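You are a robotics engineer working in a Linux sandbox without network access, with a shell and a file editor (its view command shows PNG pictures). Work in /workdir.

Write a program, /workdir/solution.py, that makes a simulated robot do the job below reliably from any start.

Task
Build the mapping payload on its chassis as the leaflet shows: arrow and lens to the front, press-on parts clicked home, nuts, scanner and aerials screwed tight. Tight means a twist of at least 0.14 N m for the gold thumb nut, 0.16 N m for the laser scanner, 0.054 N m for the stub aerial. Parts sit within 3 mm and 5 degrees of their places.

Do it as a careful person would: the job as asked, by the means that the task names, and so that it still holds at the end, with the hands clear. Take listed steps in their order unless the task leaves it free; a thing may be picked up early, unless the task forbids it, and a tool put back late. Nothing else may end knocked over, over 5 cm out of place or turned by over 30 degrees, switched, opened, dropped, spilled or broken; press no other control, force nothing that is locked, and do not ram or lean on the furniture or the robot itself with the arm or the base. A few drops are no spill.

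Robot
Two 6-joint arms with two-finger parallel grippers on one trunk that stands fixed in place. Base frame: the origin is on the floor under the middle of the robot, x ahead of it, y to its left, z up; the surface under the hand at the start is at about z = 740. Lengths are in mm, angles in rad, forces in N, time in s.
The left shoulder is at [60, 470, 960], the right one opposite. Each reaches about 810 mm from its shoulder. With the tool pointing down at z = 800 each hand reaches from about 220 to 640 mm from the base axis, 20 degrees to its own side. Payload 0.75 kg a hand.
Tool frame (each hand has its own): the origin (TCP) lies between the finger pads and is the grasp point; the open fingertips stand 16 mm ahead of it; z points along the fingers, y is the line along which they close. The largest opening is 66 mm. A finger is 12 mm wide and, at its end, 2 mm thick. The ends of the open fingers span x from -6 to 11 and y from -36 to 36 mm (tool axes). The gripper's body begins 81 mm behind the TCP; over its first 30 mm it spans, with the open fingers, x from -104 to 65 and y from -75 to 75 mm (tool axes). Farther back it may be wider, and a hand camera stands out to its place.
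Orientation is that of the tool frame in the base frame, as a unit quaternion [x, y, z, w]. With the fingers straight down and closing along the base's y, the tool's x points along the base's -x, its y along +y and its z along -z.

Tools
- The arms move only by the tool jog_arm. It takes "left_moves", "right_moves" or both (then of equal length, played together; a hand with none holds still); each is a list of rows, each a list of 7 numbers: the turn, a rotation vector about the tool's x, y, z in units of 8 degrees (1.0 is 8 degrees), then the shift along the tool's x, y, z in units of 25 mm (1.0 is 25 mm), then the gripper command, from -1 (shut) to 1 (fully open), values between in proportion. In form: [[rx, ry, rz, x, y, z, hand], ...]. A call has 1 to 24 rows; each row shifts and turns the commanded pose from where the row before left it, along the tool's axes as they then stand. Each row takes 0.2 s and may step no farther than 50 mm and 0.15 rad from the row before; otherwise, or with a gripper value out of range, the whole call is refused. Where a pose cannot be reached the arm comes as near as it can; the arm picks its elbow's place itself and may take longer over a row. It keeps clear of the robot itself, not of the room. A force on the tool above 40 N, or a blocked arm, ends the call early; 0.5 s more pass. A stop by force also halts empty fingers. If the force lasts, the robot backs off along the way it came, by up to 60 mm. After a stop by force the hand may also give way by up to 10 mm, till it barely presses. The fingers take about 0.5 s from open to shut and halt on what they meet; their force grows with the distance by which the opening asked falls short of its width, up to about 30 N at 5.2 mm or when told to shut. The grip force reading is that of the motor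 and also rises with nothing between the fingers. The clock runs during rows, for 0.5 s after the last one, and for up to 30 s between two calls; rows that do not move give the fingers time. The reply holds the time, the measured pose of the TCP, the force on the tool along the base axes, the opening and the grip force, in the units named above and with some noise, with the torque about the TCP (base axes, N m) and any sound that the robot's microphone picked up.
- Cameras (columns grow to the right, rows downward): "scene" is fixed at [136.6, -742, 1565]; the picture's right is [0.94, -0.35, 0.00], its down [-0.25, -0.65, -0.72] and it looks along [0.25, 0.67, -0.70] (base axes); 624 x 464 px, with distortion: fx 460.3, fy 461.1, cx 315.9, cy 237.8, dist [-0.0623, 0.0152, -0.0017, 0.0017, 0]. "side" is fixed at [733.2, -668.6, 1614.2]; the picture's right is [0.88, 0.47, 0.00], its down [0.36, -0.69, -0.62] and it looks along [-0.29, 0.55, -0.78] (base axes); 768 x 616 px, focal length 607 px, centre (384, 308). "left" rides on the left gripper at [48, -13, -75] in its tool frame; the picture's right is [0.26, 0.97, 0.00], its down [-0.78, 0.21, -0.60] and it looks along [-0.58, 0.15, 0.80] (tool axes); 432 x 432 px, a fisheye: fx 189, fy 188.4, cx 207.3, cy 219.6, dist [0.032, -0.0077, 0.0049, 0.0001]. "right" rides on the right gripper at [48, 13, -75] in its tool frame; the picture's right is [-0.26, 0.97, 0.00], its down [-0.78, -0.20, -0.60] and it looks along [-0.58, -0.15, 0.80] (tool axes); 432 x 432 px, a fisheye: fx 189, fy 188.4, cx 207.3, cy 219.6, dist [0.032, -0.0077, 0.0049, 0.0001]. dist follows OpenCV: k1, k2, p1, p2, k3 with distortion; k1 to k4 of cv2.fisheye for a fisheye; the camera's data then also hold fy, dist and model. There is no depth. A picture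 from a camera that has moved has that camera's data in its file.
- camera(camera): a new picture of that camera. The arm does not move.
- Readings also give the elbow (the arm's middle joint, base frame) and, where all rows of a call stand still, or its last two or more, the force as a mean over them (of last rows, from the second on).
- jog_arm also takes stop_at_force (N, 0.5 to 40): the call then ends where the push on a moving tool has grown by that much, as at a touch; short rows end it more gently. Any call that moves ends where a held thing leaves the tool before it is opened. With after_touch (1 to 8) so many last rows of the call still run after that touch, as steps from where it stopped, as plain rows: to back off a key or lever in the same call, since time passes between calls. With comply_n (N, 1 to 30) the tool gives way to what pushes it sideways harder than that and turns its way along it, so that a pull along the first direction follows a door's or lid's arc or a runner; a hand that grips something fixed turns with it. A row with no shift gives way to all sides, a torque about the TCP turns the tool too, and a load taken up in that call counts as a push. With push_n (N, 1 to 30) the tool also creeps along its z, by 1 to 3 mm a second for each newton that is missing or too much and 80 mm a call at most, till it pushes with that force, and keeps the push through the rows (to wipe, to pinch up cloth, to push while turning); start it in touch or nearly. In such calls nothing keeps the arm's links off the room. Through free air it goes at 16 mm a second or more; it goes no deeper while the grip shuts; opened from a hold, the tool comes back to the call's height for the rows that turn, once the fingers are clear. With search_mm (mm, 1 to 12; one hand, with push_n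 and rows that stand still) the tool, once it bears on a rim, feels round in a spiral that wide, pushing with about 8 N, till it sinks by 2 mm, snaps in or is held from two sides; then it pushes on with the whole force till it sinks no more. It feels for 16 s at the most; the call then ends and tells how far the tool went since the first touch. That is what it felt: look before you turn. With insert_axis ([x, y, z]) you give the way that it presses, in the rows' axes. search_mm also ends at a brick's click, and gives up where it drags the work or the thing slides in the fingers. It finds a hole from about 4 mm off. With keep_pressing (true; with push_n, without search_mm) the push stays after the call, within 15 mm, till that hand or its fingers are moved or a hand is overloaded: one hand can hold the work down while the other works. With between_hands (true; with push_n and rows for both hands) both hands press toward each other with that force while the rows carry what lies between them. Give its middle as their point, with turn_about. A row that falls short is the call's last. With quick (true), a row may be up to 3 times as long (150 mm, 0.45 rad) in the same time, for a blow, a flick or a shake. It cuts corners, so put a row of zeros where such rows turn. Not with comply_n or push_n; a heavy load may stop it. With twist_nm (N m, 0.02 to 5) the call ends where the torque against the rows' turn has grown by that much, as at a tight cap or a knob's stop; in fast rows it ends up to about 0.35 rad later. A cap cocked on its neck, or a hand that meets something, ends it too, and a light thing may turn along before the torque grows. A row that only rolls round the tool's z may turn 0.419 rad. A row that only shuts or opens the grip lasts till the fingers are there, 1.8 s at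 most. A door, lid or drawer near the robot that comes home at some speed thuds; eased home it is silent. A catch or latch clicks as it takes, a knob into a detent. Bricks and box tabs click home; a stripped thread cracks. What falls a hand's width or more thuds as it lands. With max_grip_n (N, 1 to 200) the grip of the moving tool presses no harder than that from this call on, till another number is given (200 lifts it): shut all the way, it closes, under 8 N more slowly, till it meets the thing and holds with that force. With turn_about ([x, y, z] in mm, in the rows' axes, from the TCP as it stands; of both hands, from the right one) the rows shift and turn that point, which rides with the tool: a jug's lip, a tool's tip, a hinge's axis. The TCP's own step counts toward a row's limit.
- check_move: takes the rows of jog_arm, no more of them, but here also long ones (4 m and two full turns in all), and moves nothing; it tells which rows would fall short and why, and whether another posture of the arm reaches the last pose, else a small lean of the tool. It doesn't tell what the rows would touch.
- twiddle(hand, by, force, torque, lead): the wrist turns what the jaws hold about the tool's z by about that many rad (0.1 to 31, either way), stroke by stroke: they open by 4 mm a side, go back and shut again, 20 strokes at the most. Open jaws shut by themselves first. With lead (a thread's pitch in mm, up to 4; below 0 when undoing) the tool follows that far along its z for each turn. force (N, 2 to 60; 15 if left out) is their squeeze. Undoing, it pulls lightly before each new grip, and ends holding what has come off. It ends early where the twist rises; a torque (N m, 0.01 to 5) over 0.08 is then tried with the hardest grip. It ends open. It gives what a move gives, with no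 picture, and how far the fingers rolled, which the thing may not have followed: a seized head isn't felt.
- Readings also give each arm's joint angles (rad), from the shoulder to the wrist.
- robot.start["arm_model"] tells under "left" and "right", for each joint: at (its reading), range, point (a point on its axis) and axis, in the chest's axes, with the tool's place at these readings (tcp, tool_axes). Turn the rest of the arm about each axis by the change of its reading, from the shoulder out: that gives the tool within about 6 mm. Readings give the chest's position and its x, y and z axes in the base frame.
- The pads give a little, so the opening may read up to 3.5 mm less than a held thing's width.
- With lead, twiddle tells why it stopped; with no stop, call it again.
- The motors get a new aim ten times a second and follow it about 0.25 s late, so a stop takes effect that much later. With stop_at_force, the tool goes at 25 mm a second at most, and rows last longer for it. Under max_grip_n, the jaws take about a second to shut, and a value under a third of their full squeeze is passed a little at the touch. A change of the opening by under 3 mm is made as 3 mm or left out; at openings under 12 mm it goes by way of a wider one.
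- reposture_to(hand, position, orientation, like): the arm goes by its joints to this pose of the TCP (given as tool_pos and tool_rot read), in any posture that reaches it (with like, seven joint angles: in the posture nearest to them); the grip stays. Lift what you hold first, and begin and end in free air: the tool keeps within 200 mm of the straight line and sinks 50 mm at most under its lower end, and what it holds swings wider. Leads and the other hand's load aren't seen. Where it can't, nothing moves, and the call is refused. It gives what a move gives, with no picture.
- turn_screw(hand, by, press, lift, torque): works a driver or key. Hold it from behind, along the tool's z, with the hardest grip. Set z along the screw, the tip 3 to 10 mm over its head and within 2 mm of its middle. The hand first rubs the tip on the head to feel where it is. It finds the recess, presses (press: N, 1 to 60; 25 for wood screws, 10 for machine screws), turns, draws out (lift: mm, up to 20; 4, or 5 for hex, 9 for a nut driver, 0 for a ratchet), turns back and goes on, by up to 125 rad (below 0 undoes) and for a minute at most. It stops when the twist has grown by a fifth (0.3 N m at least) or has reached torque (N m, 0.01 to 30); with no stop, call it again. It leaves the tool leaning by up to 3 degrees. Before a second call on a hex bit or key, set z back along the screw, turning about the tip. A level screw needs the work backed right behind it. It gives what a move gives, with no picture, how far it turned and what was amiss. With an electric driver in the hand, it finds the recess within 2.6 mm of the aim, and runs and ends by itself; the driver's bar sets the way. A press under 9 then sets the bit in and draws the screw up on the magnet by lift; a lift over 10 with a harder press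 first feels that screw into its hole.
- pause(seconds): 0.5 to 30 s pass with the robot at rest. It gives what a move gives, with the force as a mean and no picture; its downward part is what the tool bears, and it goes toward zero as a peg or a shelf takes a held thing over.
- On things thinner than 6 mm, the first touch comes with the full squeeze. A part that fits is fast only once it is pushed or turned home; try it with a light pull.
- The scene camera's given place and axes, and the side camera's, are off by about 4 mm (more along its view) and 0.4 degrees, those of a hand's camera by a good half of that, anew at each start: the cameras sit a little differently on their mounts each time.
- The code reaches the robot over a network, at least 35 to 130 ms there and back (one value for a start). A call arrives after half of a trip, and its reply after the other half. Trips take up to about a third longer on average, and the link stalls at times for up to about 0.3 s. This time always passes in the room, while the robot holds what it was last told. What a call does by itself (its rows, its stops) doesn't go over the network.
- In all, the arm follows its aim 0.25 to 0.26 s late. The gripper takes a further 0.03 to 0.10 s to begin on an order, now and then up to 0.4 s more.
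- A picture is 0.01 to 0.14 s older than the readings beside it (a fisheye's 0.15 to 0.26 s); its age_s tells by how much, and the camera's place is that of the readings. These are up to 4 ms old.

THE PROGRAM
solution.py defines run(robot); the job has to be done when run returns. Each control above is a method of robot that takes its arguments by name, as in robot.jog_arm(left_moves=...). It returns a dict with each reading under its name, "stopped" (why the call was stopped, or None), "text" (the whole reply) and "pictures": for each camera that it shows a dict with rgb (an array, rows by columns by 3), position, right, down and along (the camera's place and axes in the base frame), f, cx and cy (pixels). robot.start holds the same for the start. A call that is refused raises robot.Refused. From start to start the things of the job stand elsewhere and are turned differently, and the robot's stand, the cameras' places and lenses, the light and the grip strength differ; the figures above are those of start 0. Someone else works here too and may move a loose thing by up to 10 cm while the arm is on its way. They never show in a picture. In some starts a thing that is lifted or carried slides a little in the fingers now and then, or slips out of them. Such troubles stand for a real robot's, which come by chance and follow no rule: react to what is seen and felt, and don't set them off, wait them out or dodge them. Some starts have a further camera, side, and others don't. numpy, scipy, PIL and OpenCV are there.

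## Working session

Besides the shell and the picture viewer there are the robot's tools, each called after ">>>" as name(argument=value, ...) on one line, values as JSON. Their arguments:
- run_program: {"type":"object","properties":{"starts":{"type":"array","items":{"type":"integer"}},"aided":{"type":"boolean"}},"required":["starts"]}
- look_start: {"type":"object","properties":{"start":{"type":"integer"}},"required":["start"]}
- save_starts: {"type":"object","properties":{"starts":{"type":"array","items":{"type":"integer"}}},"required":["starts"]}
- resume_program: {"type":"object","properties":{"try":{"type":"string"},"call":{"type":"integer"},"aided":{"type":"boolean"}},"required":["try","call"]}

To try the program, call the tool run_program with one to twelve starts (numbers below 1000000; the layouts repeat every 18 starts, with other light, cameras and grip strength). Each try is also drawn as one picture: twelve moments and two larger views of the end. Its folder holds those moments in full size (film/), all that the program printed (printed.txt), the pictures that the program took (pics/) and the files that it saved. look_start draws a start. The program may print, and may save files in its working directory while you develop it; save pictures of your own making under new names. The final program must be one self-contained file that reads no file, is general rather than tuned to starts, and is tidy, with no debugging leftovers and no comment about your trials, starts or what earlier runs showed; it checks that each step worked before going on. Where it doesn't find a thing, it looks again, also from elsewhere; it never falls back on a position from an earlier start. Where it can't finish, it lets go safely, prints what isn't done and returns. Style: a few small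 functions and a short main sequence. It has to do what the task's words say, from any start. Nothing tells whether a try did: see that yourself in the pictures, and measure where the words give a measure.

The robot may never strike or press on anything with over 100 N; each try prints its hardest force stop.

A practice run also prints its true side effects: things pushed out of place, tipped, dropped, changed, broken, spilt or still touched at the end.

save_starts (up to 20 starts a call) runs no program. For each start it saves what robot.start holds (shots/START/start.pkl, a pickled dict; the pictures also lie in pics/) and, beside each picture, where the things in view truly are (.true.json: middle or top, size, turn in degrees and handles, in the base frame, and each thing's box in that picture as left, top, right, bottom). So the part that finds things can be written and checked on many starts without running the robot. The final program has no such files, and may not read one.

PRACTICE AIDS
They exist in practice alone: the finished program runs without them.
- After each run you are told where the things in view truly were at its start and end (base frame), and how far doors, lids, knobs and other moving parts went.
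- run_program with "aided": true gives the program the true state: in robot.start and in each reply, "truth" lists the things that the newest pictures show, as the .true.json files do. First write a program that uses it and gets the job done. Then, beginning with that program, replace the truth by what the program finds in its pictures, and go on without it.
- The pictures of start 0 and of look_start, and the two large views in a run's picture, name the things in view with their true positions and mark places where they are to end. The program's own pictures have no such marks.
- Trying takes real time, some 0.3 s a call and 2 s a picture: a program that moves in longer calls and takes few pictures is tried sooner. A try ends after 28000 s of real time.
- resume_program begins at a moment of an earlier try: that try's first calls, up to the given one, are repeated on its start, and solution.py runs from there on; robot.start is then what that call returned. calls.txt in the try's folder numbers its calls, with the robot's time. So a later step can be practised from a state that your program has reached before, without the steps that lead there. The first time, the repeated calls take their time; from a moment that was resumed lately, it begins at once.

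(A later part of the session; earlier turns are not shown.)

```bash
cd /workdir && cat src/a_geometry.py src/b_parts.py
```

```text
import collections
import contextlib
import functools
import itertools

import cv2
import numpy as np
from scipy.spatial import ConvexHull, cKDTree
from scipy.spatial.transform import Rotation

cv2.setNumThreads(1)

# ----------------------------------------------------------------------------
# Rigid motions: poses are 4 x 4 matrices in mm, small motions are (shift, turn)
# ----------------------------------------------------------------------------

UP = np.array([0.0, 0.0, 1.0])
TABLE_Z = 740.0


def shift(x=0.0, y=0.0, z=0.0):
    pose = np.eye(4)
    pose[:3, 3] = x, y, z
    return pose


def turn(axis, degrees):
    i, j = {"x": (1, 2), "y": (2, 0), "z": (0, 1)}[axis]
    pose = np.eye(4)
    pose[i, i] = pose[j, j] = np.cos(np.radians(degrees))
    pose[j, i] = np.sin(np.radians(degrees))
    pose[i, j] = -pose[j, i]
    return pose


def inverse(pose):
    out = np.eye(4)
    out[:3, :3] = pose[:3, :3].T
    out[:3, 3] = -pose[:3, 3] @ pose[:3, :3]
    return out


def carry(pose, points):
    return np.asarray(points) @ pose[:3, :3].T + pose[:3, 3]


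def motion(step):
    pose = shift(*step[:3])
    pose[:3, :3] = cv2.Rodrigues(np.array(step[3:], float))[0]
    return pose


def nudged(pose, step):
    """The pose shifted, and turned about its own origin, along the base axes."""
    out = motion(step)
    out[:3, :3] = out[:3, :3] @ pose[:3, :3]
    out[:3, 3] += pose[:3, 3]
    return out


def difference(start, end):
    """The step that nudges start into end."""
    spin = Rotation.from_matrix(end[:3, :3] @ start[:3, :3].T).as_rotvec()
    return np.r_[end[:3, 3] - start[:3, 3], spin]


def norm(vectors):
    return np.linalg.norm(vectors, axis=-1)


def unit(vectors):
    return vectors / (norm(vectors)[..., None] + 1e-12)


def heading(vector):
    return np.degrees(np.arctan2(vector[1], vector[0]))


def wrapped(degrees, period=360.0):
    return (degrees + period / 2) % period - period / 2


# ----------------------------------------------------------------------------
# Shapes: every thing is a union of convex solids
# ----------------------------------------------------------------------------

class Solid:
    """The convex hull of some points, with a paint (red, green, blue, gloss)."""

    def __init__(self, points, paint):
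        self.points, self.paint = np.array(points, float), np.array(paint, float)
        hull = ConvexHull(self.points)
        _, first, face = np.unique(hull.equations.round(4) + 0.0, axis=0, return_index=True, return_inverse=True)
        self.planes = hull.equations[first]
        i, k = np.nonzero(face[:, None] < face[hull.neighbors])
        self.edges = np.stack([hull.simplices[i, (k + 1) % 3], hull.simplices[i, (k + 2) % 3]], 1)
        self.sides = hull.equations[np.stack([i, hull.neighbors[i, k]], 1), :3]
        self.centre = (self.points.min(0) + self.points.max(0)) / 2
        self.radius = norm(self.points - self.centre).max()

    def at(self, pose):
        return Solid(carry(pose, self.points), self.paint)


def span(size):
    return size if isinstance(size, tuple) else (-size / 2, size / 2)


def box(x, y, z, paint):
    """Each measure is a (from, to) pair, or a length about zero."""
    return Solid(list(itertools.product(span(x), span(y), span(z))), paint)


def ring(radius, count, x=0.0, y=0.0):
    angles = np.arange(count) * 2 * np.pi / count
    return np.c_[x + radius * np.cos(angles), y + radius * np.sin(angles)]


def lathe(profile, paint, x=0.0, y=0.0, count=20):
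    """A solid of revolution about z from (radius, height) pairs."""
    return Solid([(*p, z) for radius, z in profile for p in ring(radius, count, x, y)], paint)


def rod(diameter, z, paint, x=0.0, y=0.0, count=16):
    return lathe([(diameter / 2, z[0]), (diameter / 2, z[1])], paint, x, y, count)


def ball(diameter, z, paint):
    angles = np.radians(np.arange(-80, 81, 20))
    return lathe([(0.503 * diameter * np.cos(a), z + 0.503 * diameter * np.sin(a)) for a in angles], paint)


def mark(outline, z, paint):
    """A flat convex figure printed on a level face."""
    return Solid([(*p, z + 0.05) for p in outline] + [(*np.mean(outline, 0), z - 0.5)], paint)


def oblong(x, y):
    return list(itertools.product(span(x), span(y)))


class Shape:
    def __init__(self, *groups):
        self.solids = [s for group in groups for s in (group if isinstance(group, list) else [group])]
        self.points = np.vstack([s.points for s in self.solids])
        starts = np.cumsum([0] + [len(s.points) for s in self.solids])
        self.edges = np.vstack([s.edges + start for s, start in zip(self.solids, starts)])
        self.sides = np.vstack([s.sides for s in self.solids])
        self.owner = np.concatenate([[i] * len(s.edges) for i, s in enumerate(self.solids)])
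        self.sharp = (self.sides[:, 0] * self.sides[:, 1]).sum(1) < 0.77
        self.centres = np.array([s.centre for s in self.solids])
        self.radii = np.array([s.radius for s in self.solids])
        self.paints = np.array([s.paint for s in self.solids])
        self.low, self.high = self.points.min(0), self.points.max(0)
        self.centre = (self.low + self.high) / 2
        self.radius = norm(self.points - self.centre).max()

    def distance(self, points):
        """About how far each point lies outside the shape; below zero inside."""
        found = np.full(len(points), 50.0)
        near = norm(points[:, None] - self.centres) < self.radii + 15
        for i in np.flatnonzero(near.any(0)):
            planes = self.solids[i].planes
            found[near[:, i]] = np.minimum(found[near[:, i]], (points[near[:, i]] @ planes[:, :3].T + planes[:, 3]).max(1))
        return found

    def skin(self):
        """Points a few mm apart along the edges."""
        a, b = self.points[self.edges[:, 0]], self.points[self.edges[:, 1]]
        points = np.vstack([np.linspace(p, q, int(norm(p - q) / 3) + 2) for p, q in zip(a, b)])
        outermost = np.argsort(-norm(points - self.centre))
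        return points[outermost[np.unique((points[outermost] / 2.5).round(), axis=0, return_index=True)[1]]]

    def cast(self, eye, rays):
        """For each ray from eye: the distance to the first face, its solid and its normal."""
        depth, solid, normal = np.full(len(rays), np.inf), np.full(len(rays), -1), np.zeros((len(rays), 3))
        offsets = self.centres - eye
        reach = (offsets ** 2).sum(1) - self.radii ** 2
        passes = rays @ offsets.T > np.where(reach > 0, np.sqrt(np.abs(reach)), -np.inf)
        for i in np.flatnonzero(passes.any(0)):
            chosen, planes = np.flatnonzero(passes[:, i]), self.solids[i].planes
            rate = rays[chosen] @ planes[:, :3].T + 1e-12
            cross = -(planes[:, :3] @ eye + planes[:, 3]) / rate
            entries = np.where(rate < 0, cross, -np.inf)
            face, entry = entries.argmax(1), entries.max(1)
            hit = (entry > 0) & (entry < np.where(rate > 0, cross, np.inf).min(1)) & (entry < depth[chosen])
            chosen = chosen[hit]
            depth[chosen], solid[chosen], normal[chosen] = entry[hit], i, planes[face[hit], :3]
        return depth, solid, normal

    def outline(self, eye, spacing):
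        """Points on the creases and rims that face eye, spacing rad apart: their edges and places on them."""
        a, b = self.points[self.edges[:, 0]], self.points[self.edges[:, 1]]
        facing = np.einsum("ijk,ik->ij", self.sides, eye - a) > 0
        shown = np.flatnonzero((facing[:, 0] != facing[:, 1]) | (facing[:, 0] & self.sharp))
        lengths = norm(unit(a[shown] - eye) - unit(b[shown] - eye)) / spacing
        ends = np.cumsum(lengths)
        ticks = np.arange(0.5, ends[-1])
        index = np.searchsorted(ends, ticks)
        return shown[index], (ends[index] - ticks) / lengths[index]


# ----------------------------------------------------------------------------
# The things of the job. A part's frame lies in the middle of its underside and
# is square to the chassis once the part is built in; the front is -x.
# ----------------------------------------------------------------------------

TABLE, ANYTHING = (150, 185, 160, 0.2), (120, 120, 120, 1.0)
GREY, STEEL, BLACK, HOLE = (112, 115, 110, 0.35), (150, 152, 150, 0.6), (42, 45, 42, 0.4), (25, 25, 22, 0.5)
WHITE, GOLD, YELLOW, BEIGE = (215, 222, 210, 0.2), (150, 132, 62, 0.6), (190, 165, 80, 0.3), (200, 200, 165, 0.25)
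RED, WINE, ORANGE, WOOD = (170, 62, 58, 0.4), (100, 22, 20, 0.4), (200, 132, 90, 0.35), (132, 114, 69, 0.25)
PEARL, PRINT = (188, 192, 182, 0.25), (205, 208, 196, 0.7)
BLUE, NAVY, LAMINATE, SLATE = (52, 88, 165, 0.25), (55, 68, 80, 0.3), (48, 72, 55, 0.4), (80, 84, 81, 0.35)

PLATE_Z = 26.0
DAMPER_PINS = [(x, y) for y in (96, -96) for x in (19, -19)]
POSTS = [(-56, 112, 36), (-56, -112, 64)]
AERIAL_STUDS = [(58, 62), (58, -62)]
DECK_STUDS = (56, -56)


def pocket(x, y, size, lengths, z, wall, paint):
    """Four walls round an opening of the given size."""
    sides = [box((size[0] / 2, size[0] / 2 + wall), lengths[1], z, paint).at(turn("z", a)) for a in (0, 180)]
    ends = [box(lengths[0], (size[1] / 2, size[1] / 2 + wall), z, paint).at(turn("z", a)) for a in (0, 180)]
    return [solid.at(shift(x, y)) for solid in sides + ends]


def chassis_shape():
    fittings = (
        [rod(4.4, (0, 5.8), STEEL, x, y, 10) for x, y in DAMPER_PINS]
        + [rod(d, z, GOLD, x, y, 12) for x, y in AERIAL_STUDS for d, z in ((11.7, (0, 3.7)), (6, (3.7, 11)))]
        + [rod(7.5, (0, height), BLACK, x, y, 12) for x, y, height in POSTS]
        + [rod(3, (height, height + 6), STEEL, x, y, 8) for x, y, height in POSTS]
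        + pocket(-54, 0, (12.8, 34.8), (12.8, 34.8), (0, 11.7), 3.1, RED)
        + [box((-68, 69), 243.4, (-3.5, 0), GREY)])
    return Shape([solid.at(shift(z=PLATE_Z)) for solid in fittings], box((-80, 79), 269.4, (0, 8), STEEL))


def deck_shape():
    return Shape(
        box(58, 212, (0, 3), STEEL), [rod(4.6, (3, 61.6), STEEL, 0, y, 10) for y in DECK_STUDS],
        pocket(0, 0, (46, 71.2), (31.8, 21), (3, 7.6), 2.8, BLACK), mark(oblong((14, 19), 50), 3, YELLOW),
        pocket(0, 79, (23, 20.8), (17.9, 16.5), (3, 7.5), 2.5, ORANGE),
        pocket(0, -78, (25, 23), (19.8, 17.9), (3, 7.5), 2.5, WHITE),
        [mark(ring(3.9, 12, x, y), 3, ANYTHING) for x, y in DAMPER_PINS])


def board_shape():
    return Shape(
        box(45, 70, (0, 6.4), LAMINATE), box(23.8, 23.8, (6.4, 9.3), WHITE),
        [box(28, (y - 5, y + 5), (6.4, 9.3), BLACK) for y in (26, -26)], [rod(3.1, (9.3, 16), STEEL, 0, y, 8) for y in (26, -26)],
        [mark(oblong((x - 2, x + 2), (y - 3, y + 3)), 7.7, BEIGE) for x in (18, -18) for y in (-30, -10, 10, 30)])


def sink_shape():
    tabs = [box((20.4, 22.8), (y - 3, y + 3), (2.4, 17.3), WINE).at(turn("z", a)) for y in (15, -15) for a in (0, 90, 180, 270)]
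    return Shape(box(45.6, 62, (0, 2.4), WINE), box(39.3, 39.5, (2.4, 13.3), WINE), tabs,
                 [mark(ring(2.2, 10, 0, y), 2.4, ANYTHING) for y in (26, -26)])


def camera_shape():
    forward = shift(-12, 0, 18) @ turn("y", -90)
    return Shape(box(23.6, 21, (0, 29.6), WHITE), [rod(d, z, BLACK).at(forward) for d, z in ((17, (0, 9)), (18.3, (9, 16.1)))])


def sensor_shape():
    arrow = [mark([(-8.4, 0), (0.2, 6), (0.2, -6)], 19.5, WHITE), mark(oblong((0.2, 7.4), 4.4), 19.5, WHITE)]
    return Shape(box(21.5, 19.6, (0, 19.5), ORANGE), arrow)


def bridge_shape():
    return Shape(box(47.8, 132, (42.2, 45.5), NAVY), rod(9.4, (45.5, 53), STEEL),
                 [rod(14.3, (0, 42.2), NAVY, 0, y) for y in DECK_STUDS], [mark(ring(2.9, 10, 0, y), 45.5, HOLE) for y in DECK_STUDS])


def leaflet_shape():
    lean = turn("y", 29)
    shape = Shape(box((0, 3), 420, (2, 312), PRINT).at(lean), box((0, 190), 420, (0, 2), PRINT))
    shape.skin = np.vstack([shape.skin, carry(lean, list(itertools.product([0], range(-210, 211, 14), range(0, 312, 14))))])
    return shape


SHAPES = {
    "leaflet": leaflet_shape(), "rack": Shape(box(32, 195, (0, 8), WOOD)),
    "cradle": Shape(box(42, 130, (0, 4), WOOD), [box(66, (y - 5, y + 5), (0, 12), WOOD) for y in (70, -70)]),
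    "chassis": chassis_shape(), "deck": deck_shape(), "board": board_shape(), "heat sink": sink_shape(),
    "camera": camera_shape(), "motion sensor": sensor_shape(), "bridge": bridge_shape(),
    "damper": Shape(rod(13.4, (0, 3.2), BLUE), ball(16, 8, BLUE), rod(13.4, (12.7, 16), BLUE), rod(6.5, (16, 21.2), BLUE, count=12),
                    mark(ring(2.5, 10), 0, HOLE).at(turn("x", 180))),
    "fan": Shape(box(39.6, 39.6, (0, 9.8), BLACK), mark(ring(6.8, 16), 10.3, WHITE)),
    "nut": Shape(rod(20, (3.1, 12.3), GOLD, count=24), rod(11, (0, 3.1), GOLD), mark(ring(2.6, 10), 12.3, HOLE)),
    "scanner": Shape(rod(56, (0, 18.3), STEEL, count=36), rod(51.4, (18.3, 41.4), HOLE, count=36),
                     lathe([(27.4, 41.4), (27.4, 48.1), (24.9, 51)], SLATE, count=36)),
    "marker": Shape(ball(18, 12, PEARL), rod(9, (0, 4.5), BLACK)),
    "drive": Shape(box(11, 33.6, (0, 43.7), RED), mark(oblong((21.3, 36.7), 27.5), 5.5, WHITE).at(turn("y", -90))),
    "aerial": Shape(rod(13.5, (0, 9.2), GOLD, count=12), lathe([(6.65, 9.2), (6.65, 38.6), (5.2, 41)], BLACK, count=12),
                    lathe([(5.2, 41), (4.15, 75.4), (2.6, 77)], BLACK, count=12)),
}


@functools.lru_cache(None)
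def squashed_damper(gap):
    return Shape([solid.at(np.diag([1, min((gap + 1.3) / 16, 1), 1, 1])) for solid in SHAPES["damper"].solids])


# The turn about z after which a part looks the same again; 0 for round ones.
SYMMETRY = {"damper": 0, "nut": 0, "scanner": 0, "marker": 0, "aerial": 0, "fan": 90, "board": 180, "heat sink": 180, "bridge": 180,
            "rack": 180, "cradle": 180}

# Parts that come lying on their side: their pose over a spot of the table.
LYING = {
    "damper": shift(-8, 0, 8) @ turn("y", 90),
    "camera": shift(0, -15, 11) @ turn("x", -90),
    "drive": shift(-22, 0, 6) @ turn("y", 90),
}


def off_table(edge):
    """The robot's own stand, and the floor that shows between it and the near edge of the table."""
    return Shape(box((-200, 186), 1400, (700, 836), ANYTHING), box((-200, edge), 1400, (700, TABLE_Z), ANYTHING)), np.eye(4)


# The hand, in its tool frame.
TIP, PAD = np.array([4.0, 0.0, 16.0]), np.array([4.0, 0.0, 11.0])
MOUNT = {side: shift(47.65, 12.6 * sign, -74.65) for side, sign in (("left", -1), ("right", 1))}
MOUNT["left"][:3, :3] = Rotation.from_matrix([[0.2562, -0.7755, -0.577], [0.9666, 0.2055, 0.153], [0, -0.597, 0.8023]]).as_matrix()
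MOUNT["right"][:3, :3] = MOUNT["left"][:3, :3] * [[-1, 1, 1], [1, -1, -1], [-1, 1, 1]]


def finger_piece(outline, y):
    """A piece of a finger from its outline in x and z; the finger tapers toward its tip."""
    return Solid([(x, np.sign(y) * (abs(y) + np.interp(z, (-55, -38.2, 16), face)), z) for x, z in outline
                  for face in ((6.7, 5, -0.34), (24.4, 22.4, 0.8))], BLACK)


@functools.lru_cache(None)
def fingers_shape(gap):
    """The fingers as a camera sees them."""
    knuckle = [(21.9 + 6.9 * np.cos(a), -50.3 + 6.9 * np.sin(a)) for a in np.radians(np.arange(-90, 46, 22.5))]
    outlines = [
        [(-0.4, 16), (9.2, 16), (2.2, 1.2), (-11, -38.2), (-20.6, -38.2)],
        [(-11, -38.2), (-20.6, -38.2), (-26.9, -55.2), (-16.7, -55.2)],
        [(-0.4, 16), (9.2, 16), (20.2, -38.2), (10, -38.2), (2.2, 1.2)],
        [(20.2, -38.2), (10, -38.2), (14.2, -46.2)] + knuckle,
        oblong((-17.3, 22.1), (-79.6, -55.2))]
    return Shape([finger_piece(outline, y) for outline in outlines for y in (gap / 2 + 1e-3, -gap / 2 - 1e-3)],
                 box((-25, 17.4), 150, (-98, -76.2), BLACK))


@functools.lru_cache(None)
def hand_shape(side, gap):
    """All the room that a hand takes up."""
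    outlines = [[(-1, 16), (9.5, 16), (20.5, -38.2), (-21, -38.2)], [(20.5, -38.2), (-21, -38.2), (30, -50), (-28, -55), (25, -76), (-20, -76)]]
    camera = [(20, -84), (20, -98), (38, -76), (56, -68), (68, -82), (52, -97)]
    bracket = [(-104, -95), (-112, -124), (-70, -142), (-24, -132), (-24, -83)]
    return Shape([finger_piece(outline, y) for outline in outlines for y in (gap / 2 + 1e-3, -gap / 2 - 1e-3)],
                 box((-24, 24), 152, (-100, -74), BLACK), rod(80, (-225, -128), BLACK, count=8),
                 Solid([(x, MOUNT[side][1, 3] + y, z) for x, z in camera for y in (-12, 12)], BLACK),
                 Solid([(x, y, z) for x, z in bracket for y in (-23, 23)], BLACK))
```

```bash
cd /workdir && cat src/d_arm.py src/e_world.py
```

```text
# ----------------------------------------------------------------------------
# The arms: six joints each, counted the same way on both sides
# ----------------------------------------------------------------------------

SHOULDER = {"left": np.array([60.0, 470.0, 960.0]), "right": np.array([60.0, -470.0, 960.0])}
UPPER_ARM, FOREARM, HAND = np.array([59.5, 0.0, 300.0]), 300.0, 199.8
LINKS = [(0, 0, 0), (0, 0, 0), UPPER_ARM, (0, 0, FOREARM), (0, 0, 0), (0, 0, 0)]
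AXES = "zyyzyz"
MASSES = [(1, 0.79, (20, 0, 206)), (2, 0.73, (0, 0, 187)), (5, 0.87, (-9, 0, 105))]
LOWEST = np.array([-2.0, -1.2, 0.42, -2.4, 0.2, -2.9])
HIGHEST = np.array([2.0, 1.17, 2.9, 2.4, 2.0, 2.9])
STIFFNESS = np.array([145.0, 160.0, 340.0, 55.0, 100.0, 10.0])


def frames(side, joints):
    """The frames of the six joints, then that of the tool."""
    out = [shift(*SHOULDER[side])]
    for link, axis, angle in zip(LINKS, AXES, np.degrees(joints)):
        out.append(out[-1] @ shift(*link) @ turn(axis, angle))
    return out[1:] + [out[-1] @ shift(z=HAND)]


def tool_pose(side, joints):
    return frames(side, joints)[-1]


def jacobian(side, joints, point):
    """The shift of a point on the tool, and its turn, for each joint's turn."""
    chain = frames(side, joints)
    axes = np.array([frame[:3, "xyz".index(axis)] for frame, axis in zip(chain, AXES)])
    return np.c_[np.cross(axes, point - np.array(chain)[:6, :3, 3]), axes].T


def weight_torques(side, joints):
    chain = frames(side, joints)
    return sum(-9.81e-3 * mass * jacobian(side, joints, carry(chain[link], centre))[2] * (np.arange(6) <= link)
               for link, mass, centre in MASSES)


def solve(side, poses):
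    """The joints, elbow up, for any number of tool poses; the arm is straight where it falls short."""
    x, y, z = np.moveaxis(poses[..., :3, 3] - HAND * poses[..., :3, 2] - SHOULDER[side], -1, 0)
    upper, crook = norm(UPPER_ARM), np.arctan2(UPPER_ARM[0], UPPER_ARM[2])
    bend = np.arccos(np.clip((x * x + y * y + z * z - upper ** 2 - FOREARM ** 2) / (2 * upper * FOREARM), -1, 1))
    waist = np.arctan2(y, x)
    rise = np.arctan2(np.hypot(x, y), z) - np.arctan2(FOREARM * np.sin(bend), upper + FOREARM * np.cos(bend))
    forearm = Rotation.from_euler("ZY", np.stack([waist, rise + bend], -1).reshape(-1, 2)).as_matrix()
    wrist = forearm.reshape(*x.shape, 3, 3).swapaxes(-1, -2) @ poses[..., :3, :3]
    return np.stack([waist, rise - crook, bend + crook, np.arctan2(wrist[..., 1, 2], wrist[..., 0, 2]),
                     np.arccos(np.clip(wrist[..., 2, 2], -1, 1)), np.arctan2(wrist[..., 2, 1], -wrist[..., 2, 0])], -1)


def leeway(joints):
    """How far the joints are from the nearest limit."""
    return np.minimum(joints - LOWEST, HIGHEST - joints).min(-1)


def eased(count):
    """Fractions of a way, step by step, that gather speed at first and lose it at the end."""
    speeds = np.minimum(np.sin(np.pi * (np.arange(count) + 0.5) / count) * max(1, count / 10), 1)
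    return np.cumsum(speeds) / speeds.sum()


class Setback(Exception):
    """A step did not go as meant; the part has to be found and tried anew."""


class Arm:
    """An arm as its motors read it. Its soft joints trail their aim; the lag is learnt and aimed off."""

    def __init__(self, robot, side):
        self.robot, self.side, self.clicks, self.opening = robot, side, 0, 66.0
        self.signs = np.array([1, 1, 1, 1, 1, 1] if side == "right" else [-1, 1, 1, -1, 1, -1])
        self.read(robot.start)
        self.lag = np.c_[[0, 2, 0, 0, 0, 0], [2.8, 9, 6.5, 5, 4, 6]] / 1000
        self.lag_doubt = np.tile(np.diag([0.003, 0.002]) ** 2, (6, 1, 1))
        self.aim = self.joints.copy()
        self.anchor()

    def read(self, reply):
        steps = np.delete(reply[f"{self.side}_joint angles"], 2) * self.signs
        tool = tool_pose(self.side, steps)
        slope = jacobian(self.side, steps, tool[:3, 3])[:3]
        miss = np.array(reply[f"{self.side}_tool_pos"]) - tool[:3, 3]
        self.joints = steps + slope.T @ np.linalg.solve(slope @ slope.T + 150 ** 2 * np.eye(3), miss)
        self.gap, self.stopped = reply[f"{self.side}_finger_gap"], reply.get("stopped")
        self.force = np.array(reply.get(f"{self.side}_mean force", reply[f"{self.side}_force"]))
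        self.torque = np.array(reply[f"{self.side}_ft_torque"])
        self.listen(reply)

    def listen(self, reply):
        """Counts the parts that snap home, less those that pop out."""
        heard = str(reply.get("heard"))
        self.clicks += heard.count("snap") - heard.count("pop")

    def aim_at(self, aim):
        """Tells the joints outright where to go; the rows only change their aim by steps, whose errors add up."""
        pose = tool_pose(self.side, aim)
        try:
            self.read(self.robot.reposture_to(
                hand=self.side, position=pose[:3, 3].tolist(), orientation=Rotation.from_matrix(pose[:3, :3]).as_quat().tolist(),
                like=np.insert(aim * self.signs, 2, 0).tolist()))
            self.aim = aim
        except self.robot.Refused:
            self.send([aim])

    def anchor(self):
        """Tells the arm to stay where it is."""
        self.goal, self.way = self.joints.copy(), np.zeros(6)
        self.aim_at(self.aimed(self.joints, self.way))

    def hop(self, joints):
        """Takes the joints a short way through free air."""
        start = self.joints
        self.goal, self.way = joints, np.where(np.abs(joints - start) > 1e-4, np.sign(joints - start), self.way)
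        self.aim_at(self.aimed(joints, self.way))
        if self.stopped:
            raise Setback(f"the {self.side} arm was held up")
        self.learn(start)

    def send(self, aims, **options):
        """Aims the joints at each of aims in turn, a row each or more where the step is long."""
        rows, pose = [], tool_pose(self.side, self.aim)
        for aim in aims:
            whole = difference(pose, tool_pose(self.side, aim))
            count = int(max(norm(whole[:3]) / 45, norm(whole[3:]) / 0.142, np.abs(aim - self.aim).max() / 0.2)) + 1
            for joints in np.linspace(self.aim, aim, count + 1)[1:]:
                onward = tool_pose(self.side, joints)
                step = difference(np.eye(4), inverse(pose) @ onward)
                step /= max(1, norm(step[:3]) / 49.9, norm(step[3:]) / 0.1499)
                rows.append([*(step[3:] / np.radians(8)).tolist(), *(step[:3] / 25).tolist(), float(self.opening / 33 - 1)])
                pose = pose @ motion(step)
            self.aim = np.array(aim)
        for first in range(0, len(rows), 24):
            self.read(self.robot.jog_arm(**{f"{self.side}_moves": rows[first:first + 24]}, **options))
            if self.stopped:
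                self.aim, self.goal = self.joints.copy(), self.joints.copy()
                break

    def sag(self, joints, way):
        """The part of the lag that grows with the weight on each joint."""
        give = weight_torques(self.side, joints) / STIFFNESS
        return 0.47 * give - way * np.abs(give) * [0, 0.2, 0, 0, 0, 0]

    def aimed(self, joints, way):
        """The aim that brings the joints to rest there, each coming the given way."""
        return joints - self.sag(joints, way) - self.lag[:, 0] + self.lag[:, 1] * way

    def lead(self, points, rest=0, push=None):
        """Leads the joints on through points, a row each. Without a push, which bends them, the way must be free."""
        start, aims = self.joints, []
        for before, point in zip([self.goal, *points], points):
            self.way = np.where(np.abs(point - before) > 1e-4, np.sign(point - before), self.way)
            aims.append(self.aimed(point, self.way) + (0 if push is None else push))
        self.goal = points[-1]
        self.send(aims + aims[-1:] * rest)
        if push is None:
            miss = difference(tool_pose(self.side, points[-1]), tool_pose(self.side, self.joints))
            if self.stopped or norm(miss[:3]) > 22 or norm(miss[3:]) > 0.12:
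                raise Setback(f"the {self.side} arm was held up")
            self.learn(start)

    def follow(self, path, pace, rest=1, push=None):
        """Leads the joints along a path, easing in and out."""
        self.goal, path = self.joints, np.array([self.joints, *path])
        lengths = np.r_[0, np.cumsum(np.abs(np.diff(path, axis=0) * [1.5, 1.5, 1.2, 0.7, 0.8, 0.6]).max(1) + 1e-9)]
        marks = lengths[-1] * eased(int(lengths[-1] / pace) + 2)
        self.lead(np.stack([np.interp(marks, lengths, column) for column in path.T], 1), rest, push)

    def learn(self, start):
        """Updates each joint's middle lag and its friction from where it came to rest.

        The motors' aim scatters by half a millimetre, which in a stretched arm turns the elbow far; that part is left out."""
        misses = self.joints - self.aim - self.sag(self.joints, self.way)
        pose = tool_pose(self.side, self.joints)
        scatter = solve(self.side, shift(*-0.6 * unit((pose @ [0, 0, -HAND, 1])[:3] - SHOULDER[self.side])) @ pose) - solve(self.side, pose)
        misses -= scatter * scatter[2] * (misses[2] - self.lag[2] @ [1, -self.way[2]]) / (scatter[2] ** 2 + 0.004 ** 2)
        for j, way in enumerate(self.way):
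            doubt, slope = self.lag_doubt[j], np.array([1, -way])
            doubt += np.diag([0.004, 0.0015]) ** 2 * min(1.5 * np.abs(self.joints - start).max() + 0.04, 1.0)
            if abs(self.joints[j] - start[j]) > 0.001:
                gain = doubt @ slope / (slope @ doubt @ slope + 0.002 ** 2)
                self.lag[j] += gain * np.clip(misses[j] - self.lag[j] @ slope, -0.015, 0.015)
                doubt -= np.outer(gain, slope @ doubt)

    def grip(self, opening, **options):
        self.opening = float(np.clip(opening, 0, 66))
        self.send([self.aim] * 2, **options)
# ----------------------------------------------------------------------------
# What the robot believes: one Kalman filter over the arms' errors and all poses
# ----------------------------------------------------------------------------

OFFSETS, GIVE, STRAY, CAMERA = slice(0, 6), slice(6, 12), slice(12, 18), slice(18, 24)
STRAY_SPREAD = np.array([0.001, 0.0012, 0.0015, 0.003, 0.003, 0.003])
ARM_SPREAD = np.r_[[0.015, 0.015, 0.02, 0.04, 0.035, 0.04], [0, 0.001, 0.002, 0.008, 0.008, 0], STRAY_SPREAD, [2.2] * 3, [0.004] * 3]
CHANCE = np.random.default_rng(1).normal(size=(1500, 6))


def spread(across, height, tilt, yaw):
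    """The covariance of a pose from its errors in mm and degrees."""
    return np.diag([across, across, height, *np.radians([tilt, tilt, yaw])]) ** 2


def both(rotation):
    return np.kron(np.eye(2), rotation[:3, :3])


def lever(arm):
    """Carries a small motion from one point of a body to another, arm away."""
    out = np.eye(6)
    out[:3, 3:] = np.cross(np.eye(3), arm).T
    return out


class Thing:
    """Something on the table, or in a hand; then its place is kept in the tool frame."""

    def __init__(self, kind, slot):
        self.kind, self.place, self.slot = kind, shift(400, 0, TABLE_Z), slot
        self.holder, self.lost, self.setbacks, self.turns = None, True, 0, 0.0

    @property
    def shape(self):
        return squashed_damper(max(round(self.holder.gap), 9)) if self.holder and self.kind == "damper" else SHAPES[self.kind]

    @property
    def pose(self):
        return self.holder.pose @ self.place if self.holder else self.place

    @property
    def centre(self):
        return carry(self.pose, self.shape.centre)


class Hand(Arm):
    """An arm with what the pictures have shown of its errors."""

    def __init__(self, robot, side, slot):
        self.slot, self.errors, self.load = slot, np.zeros(24), None
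        super().__init__(robot, side)
        self.seen_at = self.joints.copy()

    def error(self, joints):
        return self.errors[OFFSETS] + self.errors[GIVE] * weight_torques(self.side, joints) + self.errors[STRAY]

    def read(self, reply):
        super().read(reply)
        self.known = None

    def send(self, aims, **options):
        gap = self.gap
        super().send(aims, **options)
        if self.load and self.gap < min(1.5, gap / 2):
            thing = self.load
            thing.place, thing.holder, thing.lost, self.load = thing.pose, None, True, None
            raise Setback(f"the {thing.kind} slipped out of the fingers")

    @property
    def true_joints(self):
        return self.joints + self.error(self.joints)

    @property
    def pose(self):
        if self.known is None:
            self.known = tool_pose(self.side, self.true_joints)
        return self.known

    def joints_for(self, pose):
        joints = solve(self.side, pose)
        return joints - self.error(joints)


def located(picture, scene, index, doubt):
    """Fits a thing of the scene to the picture within its doubt: pose, quality, and the weighted edge equations."""
    shape, guess = scene[index]
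    edges = Edges(picture, scene, index, 120)
    if len(edges.points) < 10:
        return guess, 0.0, None, None
    points, _, normals, gain = edges.placed(guess)
    slope = np.c_[gain, np.cross(points - guess[:3, 3], gain)]
    blur = np.sqrt(((slope @ doubt) * slope).sum(1).mean())
    starts = [guess]
    if blur > 2:
        steps = CHANCE[:int(min(40 * blur ** 2, 1500))] @ np.linalg.cholesky(doubt).T
        moved = points[:, None] + steps[:, :3] + np.cross(steps[:, 3:], (points - guess[:3, 3])[:, None])
        pixels = picture.project(moved)
        rises = sum(picture.colours(pixels, image) * normals[:, None, k:k + 1] for k, image in enumerate(picture.slopes))
        starts += [nudged(guess, steps[k]) for k in np.argsort(-edges.likeness(rises).mean(0))[:3]]
    fits = [settled(picture, scene, index, start, doubt, blur > 1) for start in starts]
    return max(fits, key=lambda fit: fit[1])


def settled(picture, scene, index, pose, doubt, wide):
    shape, guess = scene[index]
    pull, scene = np.linalg.inv(doubt), list(scene)
    for reach, widths in [(6, (3, 2, 1.4)), (3, (1.4, 1, 0.7)), (2, (0.7, 0.6))][0 if wide else 1:]:
        scene[index] = shape, pose
        edges = Edges(picture, scene, index, int(np.clip(6 * shape.radius, 150, 450)))
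        if len(edges.points) < 10:
            return pose, 0.0, None, None
        points, pixels, normals, gain = edges.placed(pose)
        places, weights = edges.search(pixels, normals, reach)
        slope, step = np.c_[gain, np.cross(points - pose[:3, 3], gain)], np.zeros(6)
        for width in np.repeat(widths, 2):
            offsets, trust = matched(places, weights, slope @ step, width)
            weight = trust / (width ** 2 + (0.25 * norm(gain)) ** 2) / 3
            firm = (slope.T * weight) @ slope
            step = np.linalg.solve(firm + pull, (slope.T * weight) @ offsets + pull @ difference(pose, guess))
        pose = nudged(pose, step)
    return pose, trust.mean(), firm, (slope.T * weight) @ (offsets - slope @ step)


class World:
    def __init__(self, robot):
        self.robot, self.things, self.built, self.table = robot, [], [], None
        self.hands = [Hand(robot, side, slice(24 * i, 24 * i + 24)) for i, side in enumerate(SHOULDER)]
        self.doubt = np.diag(np.tile(ARM_SPREAD, 2) ** 2 + 1e-14)
        self.chassis, self.whims = self.add("chassis"), np.random.default_rng(2)

    def add(self, kind):
        """A further thing, which has yet to be found."""
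        self.things.append(Thing(kind, slice(len(self.doubt), len(self.doubt) + 6)))
        self.doubt = np.pad(self.doubt, (0, 6))
        return self.things[-1]

    def reset(self, thing, pose, doubt, holder=None):
        """Starts anew with a thing at this pose in the base frame, on its own or held."""
        frame = inverse(holder.pose) if holder else np.eye(4)
        thing.place, thing.holder, thing.lost = frame @ pose, holder, False
        self.doubt[thing.slot], self.doubt[:, thing.slot] = 0, 0
        self.doubt[thing.slot, thing.slot] = both(frame) @ doubt @ both(frame).T

    def attach(self, thing, base, seat, doubt):
        """Fixes a thing at its seat on another, so that what is seen of one tells of both."""
        self.reset(thing, base.pose @ seat, doubt)
        link = lever(thing.pose[:3, 3] - base.pose[:3, 3])
        shared = link @ self.doubt[base.slot]
        self.doubt[thing.slot] += shared
        self.doubt[:, thing.slot] += shared.T
        self.doubt[thing.slot, thing.slot] += shared[:, base.slot] @ link.T

    def loosen(self, thing, slide, swivel):
        """Allows for a held part having slid (mm) and swivelled (degrees) between the pads."""
        link = lever(thing.place[:3, 3] - PAD)
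        self.doubt[thing.slot, thing.slot] += link @ np.diag([slide, 0.1 * slide, slide, *np.radians(swivel * np.array([0.25, 1, 0.25]))]) ** 2 @ link.T

    def hand_slope(self, hand, point):
        """How a point that rides on a hand moves with the filter's state."""
        slope = np.zeros((6, len(self.doubt)))
        joints = jacobian(hand.side, hand.true_joints, point)
        slope[:, hand.slot][:, :18] = np.c_[joints, joints * weight_torques(hand.side, hand.joints), joints]
        return slope

    def thing_slope(self, thing):
        slope = self.hand_slope(thing.holder, thing.pose[:3, 3]) if thing.holder else np.zeros((6, len(self.doubt)))
        slope[:, thing.slot] = both(thing.holder.pose) if thing.holder else np.eye(6)
        return slope

    def camera_slope(self, hand, point):
        slope = self.hand_slope(hand, point)
        slope[:, hand.slot][:, CAMERA] = lever(point - self.camera_pose(hand)[:3, 3]) @ both(hand.pose)
        return slope

    @staticmethod
    def camera_pose(hand):
        return hand.pose @ nudged(MOUNT[hand.side], hand.errors[CAMERA])

    def forget_stray(self):
        """The play in the joints is drawn anew as they move."""
        for hand in self.hands:
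            kept = np.exp(-np.abs(hand.joints - hand.seen_at).max() / 0.3 - 0.01)
            slots = np.arange(len(self.doubt))[hand.slot][STRAY]
            self.doubt[slots] *= kept
            self.doubt[:, slots] *= kept
            self.doubt[slots, slots] += (1 - kept ** 2) * STRAY_SPREAD ** 2
            hand.errors[STRAY] *= kept
            hand.seen_at, hand.known = hand.joints.copy(), None

    def shoot(self, hand):
        reply = self.robot.camera(camera=hand.side)
        picture = Picture(reply["pictures"][hand.side])
        hand.listen(reply)
        hand.joints = solve(hand.side, picture.pose @ inverse(MOUNT[hand.side]))
        self.forget_stray()
        picture.hand, picture.pose = hand, self.camera_pose(hand)
        picture.balance(self.scene(hand))
        picture.moment = [(each.joints.copy(), each.gap) for each in self.hands]
        return picture

    @contextlib.contextmanager
    def recalled(self, picture):
        """For a while, the hands are thought to be where they were when a picture was taken."""
        def place(moment):
            for hand, (joints, gap) in zip(self.hands, moment):
                hand.joints, hand.gap = joints, gap
            self.forget_stray()

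        now = [(hand.joints, hand.gap) for hand in self.hands]
        place(picture.moment)
        picture.pose = self.camera_pose(picture.hand)
        yield
        place(now)

    @property
    def clicks(self):
        """The parts that have snapped home since the step began, less those that popped out."""
        return sum(hand.clicks for hand in self.hands)

    @property
    def known(self):
        return [thing for thing in self.things if not thing.lost]

    def scene(self, hand):
        """The things that are known, then the looking hand's fingers, then the other hand."""
        other = self.hands[hand is self.hands[0]]
        return ([(thing.shape, thing.pose) for thing in self.known]
                + [(fingers_shape(round(hand.gap * 2) / 2), hand.pose), (hand_shape(other.side, round(other.gap)), other.pose)])

    def fit(self, picture, thing, start=None, learn=True):
        """Finds a thing (None: the fingers) near where it is believed to be, or near start, and learns from it. Returns the quality."""
        if thing and thing.lost:
            return 0.0
        hand, scene = picture.hand, self.scene(picture.hand)
        picture.pose = self.camera_pose(hand)
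        index = self.known.index(thing) if thing else len(scene) - 2
        shape, pose = scene[index]
        slope = (self.thing_slope(thing) if thing else self.hand_slope(hand, pose[:3, 3])) - self.camera_slope(hand, pose[:3, 3])
        sight = carry(pose, shape.centre) - picture.pose[:3, 3]
        floor = spread(0.12, 0.12, 9 / shape.radius, 7 / shape.radius)
        floor[:3, :3] += np.outer(sight, sight) * ((0.1 + 0.001 * norm(sight)) / shape.radius) ** 2
        if start is None:
            found = located(picture, scene, index, slope @ self.doubt @ slope.T + floor)
        else:
            scene[index] = shape, start
            found = located(picture, scene, index, spread(7, 7, 2.5, 3))
        fitted, quality, firm, rest = found
        if not learn or quality < (0.18 if thing and thing.holder else 0.3):
            return quality
        sizes, axes = np.linalg.eigh(firm + 1e-6 * np.eye(6))
        root = (axes * np.sqrt(sizes)).T
        self.update(root @ slope, root @ difference(pose, fitted) + axes.T @ rest / np.sqrt(sizes), np.eye(6) + root @ floor @ root.T)
        return quality

    def fit_load(self, picture, thing):
        """Fits a held part, far from its last place in the fingers if it suits the picture better there."""
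        self.loosen(thing, 0.8, 2)
        kept, near = self.doubt.copy(), self.fit(picture, thing, learn=False)
        self.loosen(thing, 4, 12)
        far = self.fit(picture, thing, learn=False)
        note(self, "load", near, far)
        if far < near + 0.06:
            self.doubt = kept
        return self.fit(picture, thing)

    def update(self, slope, miss, noise):
        """A Kalman step; a measure far from what was expected counts for less."""
        expected = slope @ self.doubt @ slope.T
        self.surprise = miss @ np.linalg.solve(expected + noise, miss)
        gain = np.linalg.solve(expected + noise * max(1, self.surprise / 12), slope @ self.doubt).T
        change = gain @ miss
        self.doubt -= gain @ slope @ self.doubt
        self.doubt = (self.doubt + self.doubt.T) / 2
        for hand in self.hands:
            hand.errors += change[hand.slot]
            hand.known = None
        for thing in self.things:
            thing.place = nudged(thing.place, change[thing.slot])
```

```bash
cd /workdir && cat src/h_skills.py src/j_screw.py
```

```text
# ----------------------------------------------------------------------------
# Moving and looking
# ----------------------------------------------------------------------------

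PARKING = {side: shift(300, 450 * np.sign(shoulder[1]), 960) @ DOWN for side, shoulder in SHOULDER.items()}


def height_map(world, margin):
    """Looks up the top of all that stands within margin of some points."""
    heights = np.full((240, 320), TABLE_Z if world.table else TABLE_Z + 100, np.float32)
    heights[:36] = 840

    def cells(points):
        return tuple(np.moveaxis(((points[..., :2] + [0, 800]) / 5).astype(int).clip(0, [239, 319]), -1, 0))

    for thing in world.things:
        if not thing.holder and not thing.lost:
            points = carry(thing.pose, thing.shape.skin)
            np.maximum.at(heights, cells(points), points[:, 2])
    heights = cv2.dilate(heights, cv2.getStructuringElement(cv2.MORPH_ELLIPSE, (2 * (margin // 5) + 1,) * 2))
    return lambda points: heights[cells(points)]


def route(world, hand, goal, margin=25):
    """Joints that take the tool up, over all that is in the way, and down to the goal."""
    ends = np.array([hand.true_joints, solve(hand.side, goal)])
    count = int(max(norm(goal[:3, 3] - hand.pose[:3, 3]) / 15, np.abs(ends[1] - ends[0]).max() / 0.08)) + 2
    tools = np.array([tool_pose(hand.side, joints) for joints in np.linspace(*ends, count)])
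    tools[:, :3, 3] = np.linspace(hand.pose[:3, 3], goal[:3, 3], count)
    skin = hand_shape(hand.side, round(max(hand.gap, hand.opening))).skin[::4]
    if hand.load:
        skin = np.vstack([skin, carry(hand.load.place, hand.load.shape.skin)])
    points = skin @ tools[:, :3, :3].swapaxes(1, 2) + tools[:, None, :3, 3]
    unseen = TABLE_Z + 55 * (norm(goal[:2, 3] - hand.pose[:2, 3]) > 50)
    needed = tools[:, 2, 3] + (height_map(world, margin)(points).clip(unseen) + margin - points[..., 2]).max(1).clip(0)
    tools[:, 2, 3] = np.minimum(np.maximum.accumulate(needed), np.maximum.accumulate(needed[::-1])[::-1])
    tools = np.concatenate([line(hand.pose, tools[0]), tools[1:-1], line(tools[-1], goal)])
    path = np.unwrap(solve(hand.side, tools), axis=0).clip(LOWEST - 0.12, HIGHEST + 0.04)
    return [joints - hand.error(joints) for joints in path]


def line(start, end, spacing=8):
    """Tool poses along the straight way between two."""
    step = difference(start, end)
    return np.array([nudged(start, k * step) for k in np.linspace(0, 1, int(norm(step[:3]) / spacing) + 2)])


def travel(world, hand, goal):
    hand.anchor()
    hand.follow(route(world, hand, goal), 0.085)


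def glide(hand, goal, rest=1, free=True):
    """Takes the tool straight to a pose, through free air or else into touch."""
    hand.follow([hand.joints_for(pose) for pose in line(hand.pose, goal)[1:]], 0.028, rest, None if free else 0.0)


def settle(hand, goal, across, up):
    """Comes down on a pose anew till the fingertips are near enough, asking less each time; tells whether they get there."""
    blocked = 0
    for leniency in np.linspace(1, 2.6, 9):
        miss = carry(hand.pose, TIP) - carry(goal, TIP)
        note(hand.robot.world, "settle", miss)
        if norm(miss[:2]) < leniency * across and abs(miss[2]) < leniency * up:
            return True
        blocked = (blocked + 1) * (miss[2] > 4.5)
        if blocked > 2:
            break
        hand.hop(hand.joints_for(shift(z=10) @ goal))
        hand.hop(hand.joints_for(goal))
    return False


def viewpoint(world, hand, target, distance, swing=0, lean=0, roll=0):
    """A tool pose within reach from which the camera sees a point past the fingertips, or None.

    The angles count from the way the arm reaches out; the lean is changed as far as need be."""
    leans = np.arange(-30, 66, 5)
    behind = shift(*(distance * np.array([0.2, 0, -0.98]) - MOUNT[hand.side][:3, 3]))
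    spot = shift(*target) @ turn("z", heading(target - SHOULDER[hand.side]) + swing)
    tools = np.array([spot @ turn("y", -angle) @ DOWN @ turn("z", roll) @ behind for angle in leans])
    points = hand_shape(hand.side, 66).skin[::4] @ tools[:, :3, :3].swapaxes(1, 2) + tools[:, None, :3, 3]
    free = (points[..., 2] - height_map(world, 20)(points)).min(1) > 20
    if world.table:
        free &= on_table(world, points, -130).all(1)
    costs = np.where(free & (leeway(solve(hand.side, tools)) > 0.1), np.abs(leans - lean), np.inf)
    return tools[costs.argmin()] if np.isfinite(costs.min()) else None


def look(world, hand, *things):
    """Takes a picture and fits the things to it; tells how well each of them fits."""
    picture = world.shoot(hand)
    return [(world.fit_load if thing and thing.holder else world.fit)(picture, thing) for thing in things]


def picture_from(world, hand, pose):
    """Takes a picture from a tool pose, with empty fingers out of the way."""
    travel(world, hand, pose)
    if hand.opening < 50 and not hand.load:
        hand.grip(66)
    return world.shoot(hand)


def other(world, hand):
    return world.hands[hand is world.hands[0]]


def parked(hand):
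    return norm(hand.pose[:3, 3] - PARKING[hand.side][:3, 3]) < 40


def park(world, hand):
    if not parked(hand):
        travel(world, hand, PARKING[hand.side])


def overlook(hand, x, y, lean):
    """A tool pose high over the hand's own half of the table."""
    return shift(x, y * np.sign(SHOULDER[hand.side][1]), 975) @ turn("y", -lean) @ DOWN


def find_chassis(world, hand):
    """Looks for the chassis with a hand whose errors are not yet known."""
    for spot in [(440, 60, 15), (400, -20, 20), (440, 160, 20), (340, 60, 25)]:
        picture = picture_from(world, hand, overlook(hand, *spot))
        world.fit(picture, None)
        sight, shape = Sight(picture, world.scene(hand)[-2:]), SHAPES["chassis"]
        pose = sight.match(shape, shift(500, 0, TABLE_Z), lattice(240, 41)).pose
        pose = max((sight.match(shape, pose @ turn("z", yaw), lattice(16, 9)) for yaw in range(-9, 10, 3)), key=lambda find: find.score).pose
        unknown = world.chassis.lost
        if unknown:
            world.reset(world.chassis, shift(*pose[:3, 3]), spread(40, 0.2, 0.05, 0.15))
        if world.fit(picture, world.chassis, pose) >= 0.3:
            return
        world.chassis.lost = unknown
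    raise Setback("the chassis is not to be seen")


def calibrate(world, hand):
    """Learns an arm's errors by looking at the chassis from all round."""
    middle = carry(world.chassis.pose, [0, 60 * np.sign(SHOULDER[hand.side][1]), PLATE_Z])
    for view in [(240, 0, 15, 0), (230, 40, 25, 0), (220, 20, 25, 80), (230, -40, 35, 20), (220, -20, 15, -80), (220, 0, 25, -150)]:
        pose = viewpoint(world, hand, middle, *view)
        if pose is not None:
            travel(world, hand, pose)
            look(world, hand, None, world.chassis)


def survey(world, hand):
    """Pictures of the hand's half of the table."""
    pictures = []
    park(world, other(world, hand))
    for spot in [(480, 40, 30), (500, 250, 30), (500, 470, 25), (400, 480, 5), (380, 260, 10), (280, 60, 5), (290, 330, 0)]:
        pictures.append(picture_from(world, hand, overlook(hand, *spot)))
        world.fit(pictures[-1], world.chassis)
    return pictures


def get_bearings(world):
    """Learns the errors of both arms, and where everything lies."""
    pictures = []
    for hand in world.hands:
        park(world, other(world, hand))
        find_chassis(world, hand)
        calibrate(world, hand)
        pictures += survey(world, hand)
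    take_stock(world, pictures)


def close_ups(world, point, distance, count=2):
    """Pictures of a point from several sides, by the arm that is better placed for them."""
    offers = []
    for hand in world.hands:
        views = (viewpoint(world, hand, point, far * distance, swing, 15) for far in (1, 1.3, 1.7) for swing in (25, -25, 0))
        poses = list(itertools.islice((pose for pose in views if pose is not None), count))
        cost = abs(norm((point - SHOULDER[hand.side])[:2]) - 380) + 100 * parked(hand) - 500 * len(poses)
        offers.append((cost, hand, sorted(poses, key=lambda pose: norm(pose[:3, 3] - hand.pose[:3, 3]))))
    _, hand, poses = min(offers, key=lambda offer: offer[0])
    park(world, other(world, hand))
    return [picture_from(world, hand, pose) for pose in poses]


def inspect(world, thing):
    """Looks at a loose part from near by, to see just how it lies; tells whether it is still there."""
    pictures = close_ups(world, thing.centre, max(150, 2 * thing.shape.radius))
    thing.lost = True
    sights, spot = sights_of(world, pictures), under(ground_of(world, thing.centre, 60), thing.centre)
    ways = [shift(*-spot) @ thing.pose] + usual_ways(thing.kind) + attitudes(thing.kind)[1:] * (thing.setbacks > 0)
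    find = judged(world, sights, thing, spot, ways) if sights else Find(0, None)
    if find.score > (0.62 if thing.kind == "marker" else SURE):
        fitted(world, sights, thing, find.pose)
    note(world, "inspect", thing.kind, find.score, truly(world, thing))
    return not thing.lost


def search(world, thing):
    """Looks for a lost part round where it was last seen, and then all over the table."""
    last = np.r_[np.clip(thing.centre[:2], *world.table), TABLE_Z]
    for reach in (160, np.inf):
        pictures = close_ups(world, last, 250, 3) if reach < np.inf else [p for hand in world.hands for p in survey(world, hand)]
        sights, ways = sights_of(world, pictures), usual_ways(thing.kind) + attitudes(thing.kind)[1:]
        for find in candidates(world, sights, ground_of(world, last, reach), thing, ways, 1)[:2] if sights else ():
            note(world, "search", thing.kind, reach, find.score, find.pose[:3, 3])
            fitted(world, sights, thing, find.pose)
            if inspect(world, thing):
                return
    raise Setback(f"the {thing.kind} is nowhere to be seen")


def locate(world, thing):
    if thing.lost or not inspect(world, thing):
        search(world, thing)
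# ----------------------------------------------------------------------------
# Screwing: strokes about the upright axis of the thread, with the tool leaning as need be
# ----------------------------------------------------------------------------

Thread = collections.namedtuple("Thread", "pitch turns beyond twist squeeze")
THREADS = {"nut": Thread(0.8, 6, 0.3, 0.14, 200), "scanner": Thread(1.27, 3, 0.12, 0.16, 14), "aerial": Thread(0.7, 3, 0.3, 0.054, 200)}


def about(point, degrees):
    return shift(*point) @ turn("z", degrees) @ shift(*-point)


def swing(hand, tool, pivot, start, end, push=None):
    """Turns a tool pose about an upright axis from one angle to another."""
    angles = start + (end - start) * eased(int(abs(end - start) / 7.4) + (4 if abs(end - start) > 15 else 2))
    path = np.array([hand.joints_for(about(pivot, angle) @ tool) for angle in angles])
    if np.abs(np.diff([hand.joints, *path], axis=0)).max() > 1:
        raise Setback(f"the {hand.side} wrist cannot turn that far")
    hand.lead(path, 0, push)


def twist(hand):
    """The torque against a clockwise turn about the upright, as the wrist feels it."""
    return hand.torque @ hand.pose[:3, 2] / hand.pose[2, 2]


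def regrip(fitting, hold, angle, width, looking):
    """Opens the fingers, takes them back by an angle and shuts them on the part again."""
    world, thing, hand = fitting.world, fitting.thing, fitting.hand
    hand.anchor()
    hand.grip(width + 10)
    swing(hand, thing.pose @ hold.grip.pose, thing.pose[:3, 3], -angle, 0)
    world.doubt[thing.slot, thing.slot] += spread(0, 0.3, 0, 0)
    if looking and fitting.look() < 0.2:
        raise Setback(f"the {thing.kind} has left its thread")
    if not settle(hand, thing.pose @ hold.grip.pose, 1.4, 1.6):
        raise Setback(f"the fingers do not get round the {thing.kind}")
    hand.grip(0, max_grip_n=THREADS[thing.kind].squeeze)
    if abs(hand.gap - width) > 4:
        raise Setback(f"the fingers missed the {thing.kind}")


def stroke(fitting, most, easy):
    """Turns the part by up to most degrees; near the end of the thread bit by bit, feeling for the twist to rise.

    Returns the angle, and how often the twist was enough. The twists of easy running are added to easy."""
    thing, hand, thread = fitting.thing, fitting.hand, THREADS[fitting.thing.kind]
    tool, pivot, angle, firm = hand.pose, thing.pose[:3, 3], 0.0, 0
    hand.goal, push = hand.joints, bent(hand, pivot, 3)
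    while angle < most - 4 and not (angle and hand.stopped):
        running = 360 * (thread.turns - thing.turns) - 20
        step = min(max(running, 13), most - angle)
        swing(hand, tool, pivot, -angle, -angle - step, push)
        angle, thing.turns = angle + step, thing.turns + step / 360
        note(fitting.world, "stroke", thing.turns, "twist", twist(hand), twist(hand) - np.median(easy), difference(about(pivot, -angle) @ tool, hand.pose) * DEG, hand.force, hand.gap)
        if running > 13:
            easy.append(twist(hand))
        elif twist(hand) - np.median(easy) > 1.15 * thread.twist:
            firm, most = firm + 1, min(most, angle + 39)
    if hand.stopped and (running > 13 or norm(hand.force) > 30):
        raise Setback(f"the {hand.side} arm was held up")
    return angle, firm


def screw(fitting, hold):
    """Turns a part that stands on its thread, stroke by stroke, till it is tight and the pads slip on it."""
    world, thing, hand, thread = fitting.world, fitting.thing, fitting.hand, THREADS[fitting.thing.kind]
    world.attach(thing, fitting.base, shift(z=fitting.offset[2]) @ fitting.seat, spread(0.3, 1.0, 0.5, 0.1))
    hand.load, width, easy, firm = None, hand.gap, [0.05], 0
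    for count in itertools.count():
        angle, felt = stroke(fitting, hold.stroke, easy)
        firm += felt
        if thing.turns > thread.turns + (thread.beyond if firm > 2 else 2.5):
            break
        thing.place = shift(z=-np.clip(fitting.offset[2], 0, thread.pitch * angle / 360)) @ thing.place
        regrip(fitting, hold, angle, width, count % 2 == 0)
    hand.anchor()
    hand.grip(width + 10, max_grip_n=200)
    let_go(world, hand, 0)
    if fitting.look() < 0.2 or fitting.offset[2] > (4.2 if firm > 2 else 1.5):
        thing.turns = thread.turns
        raise Setback(f"the {thing.kind} does not get tight")
```

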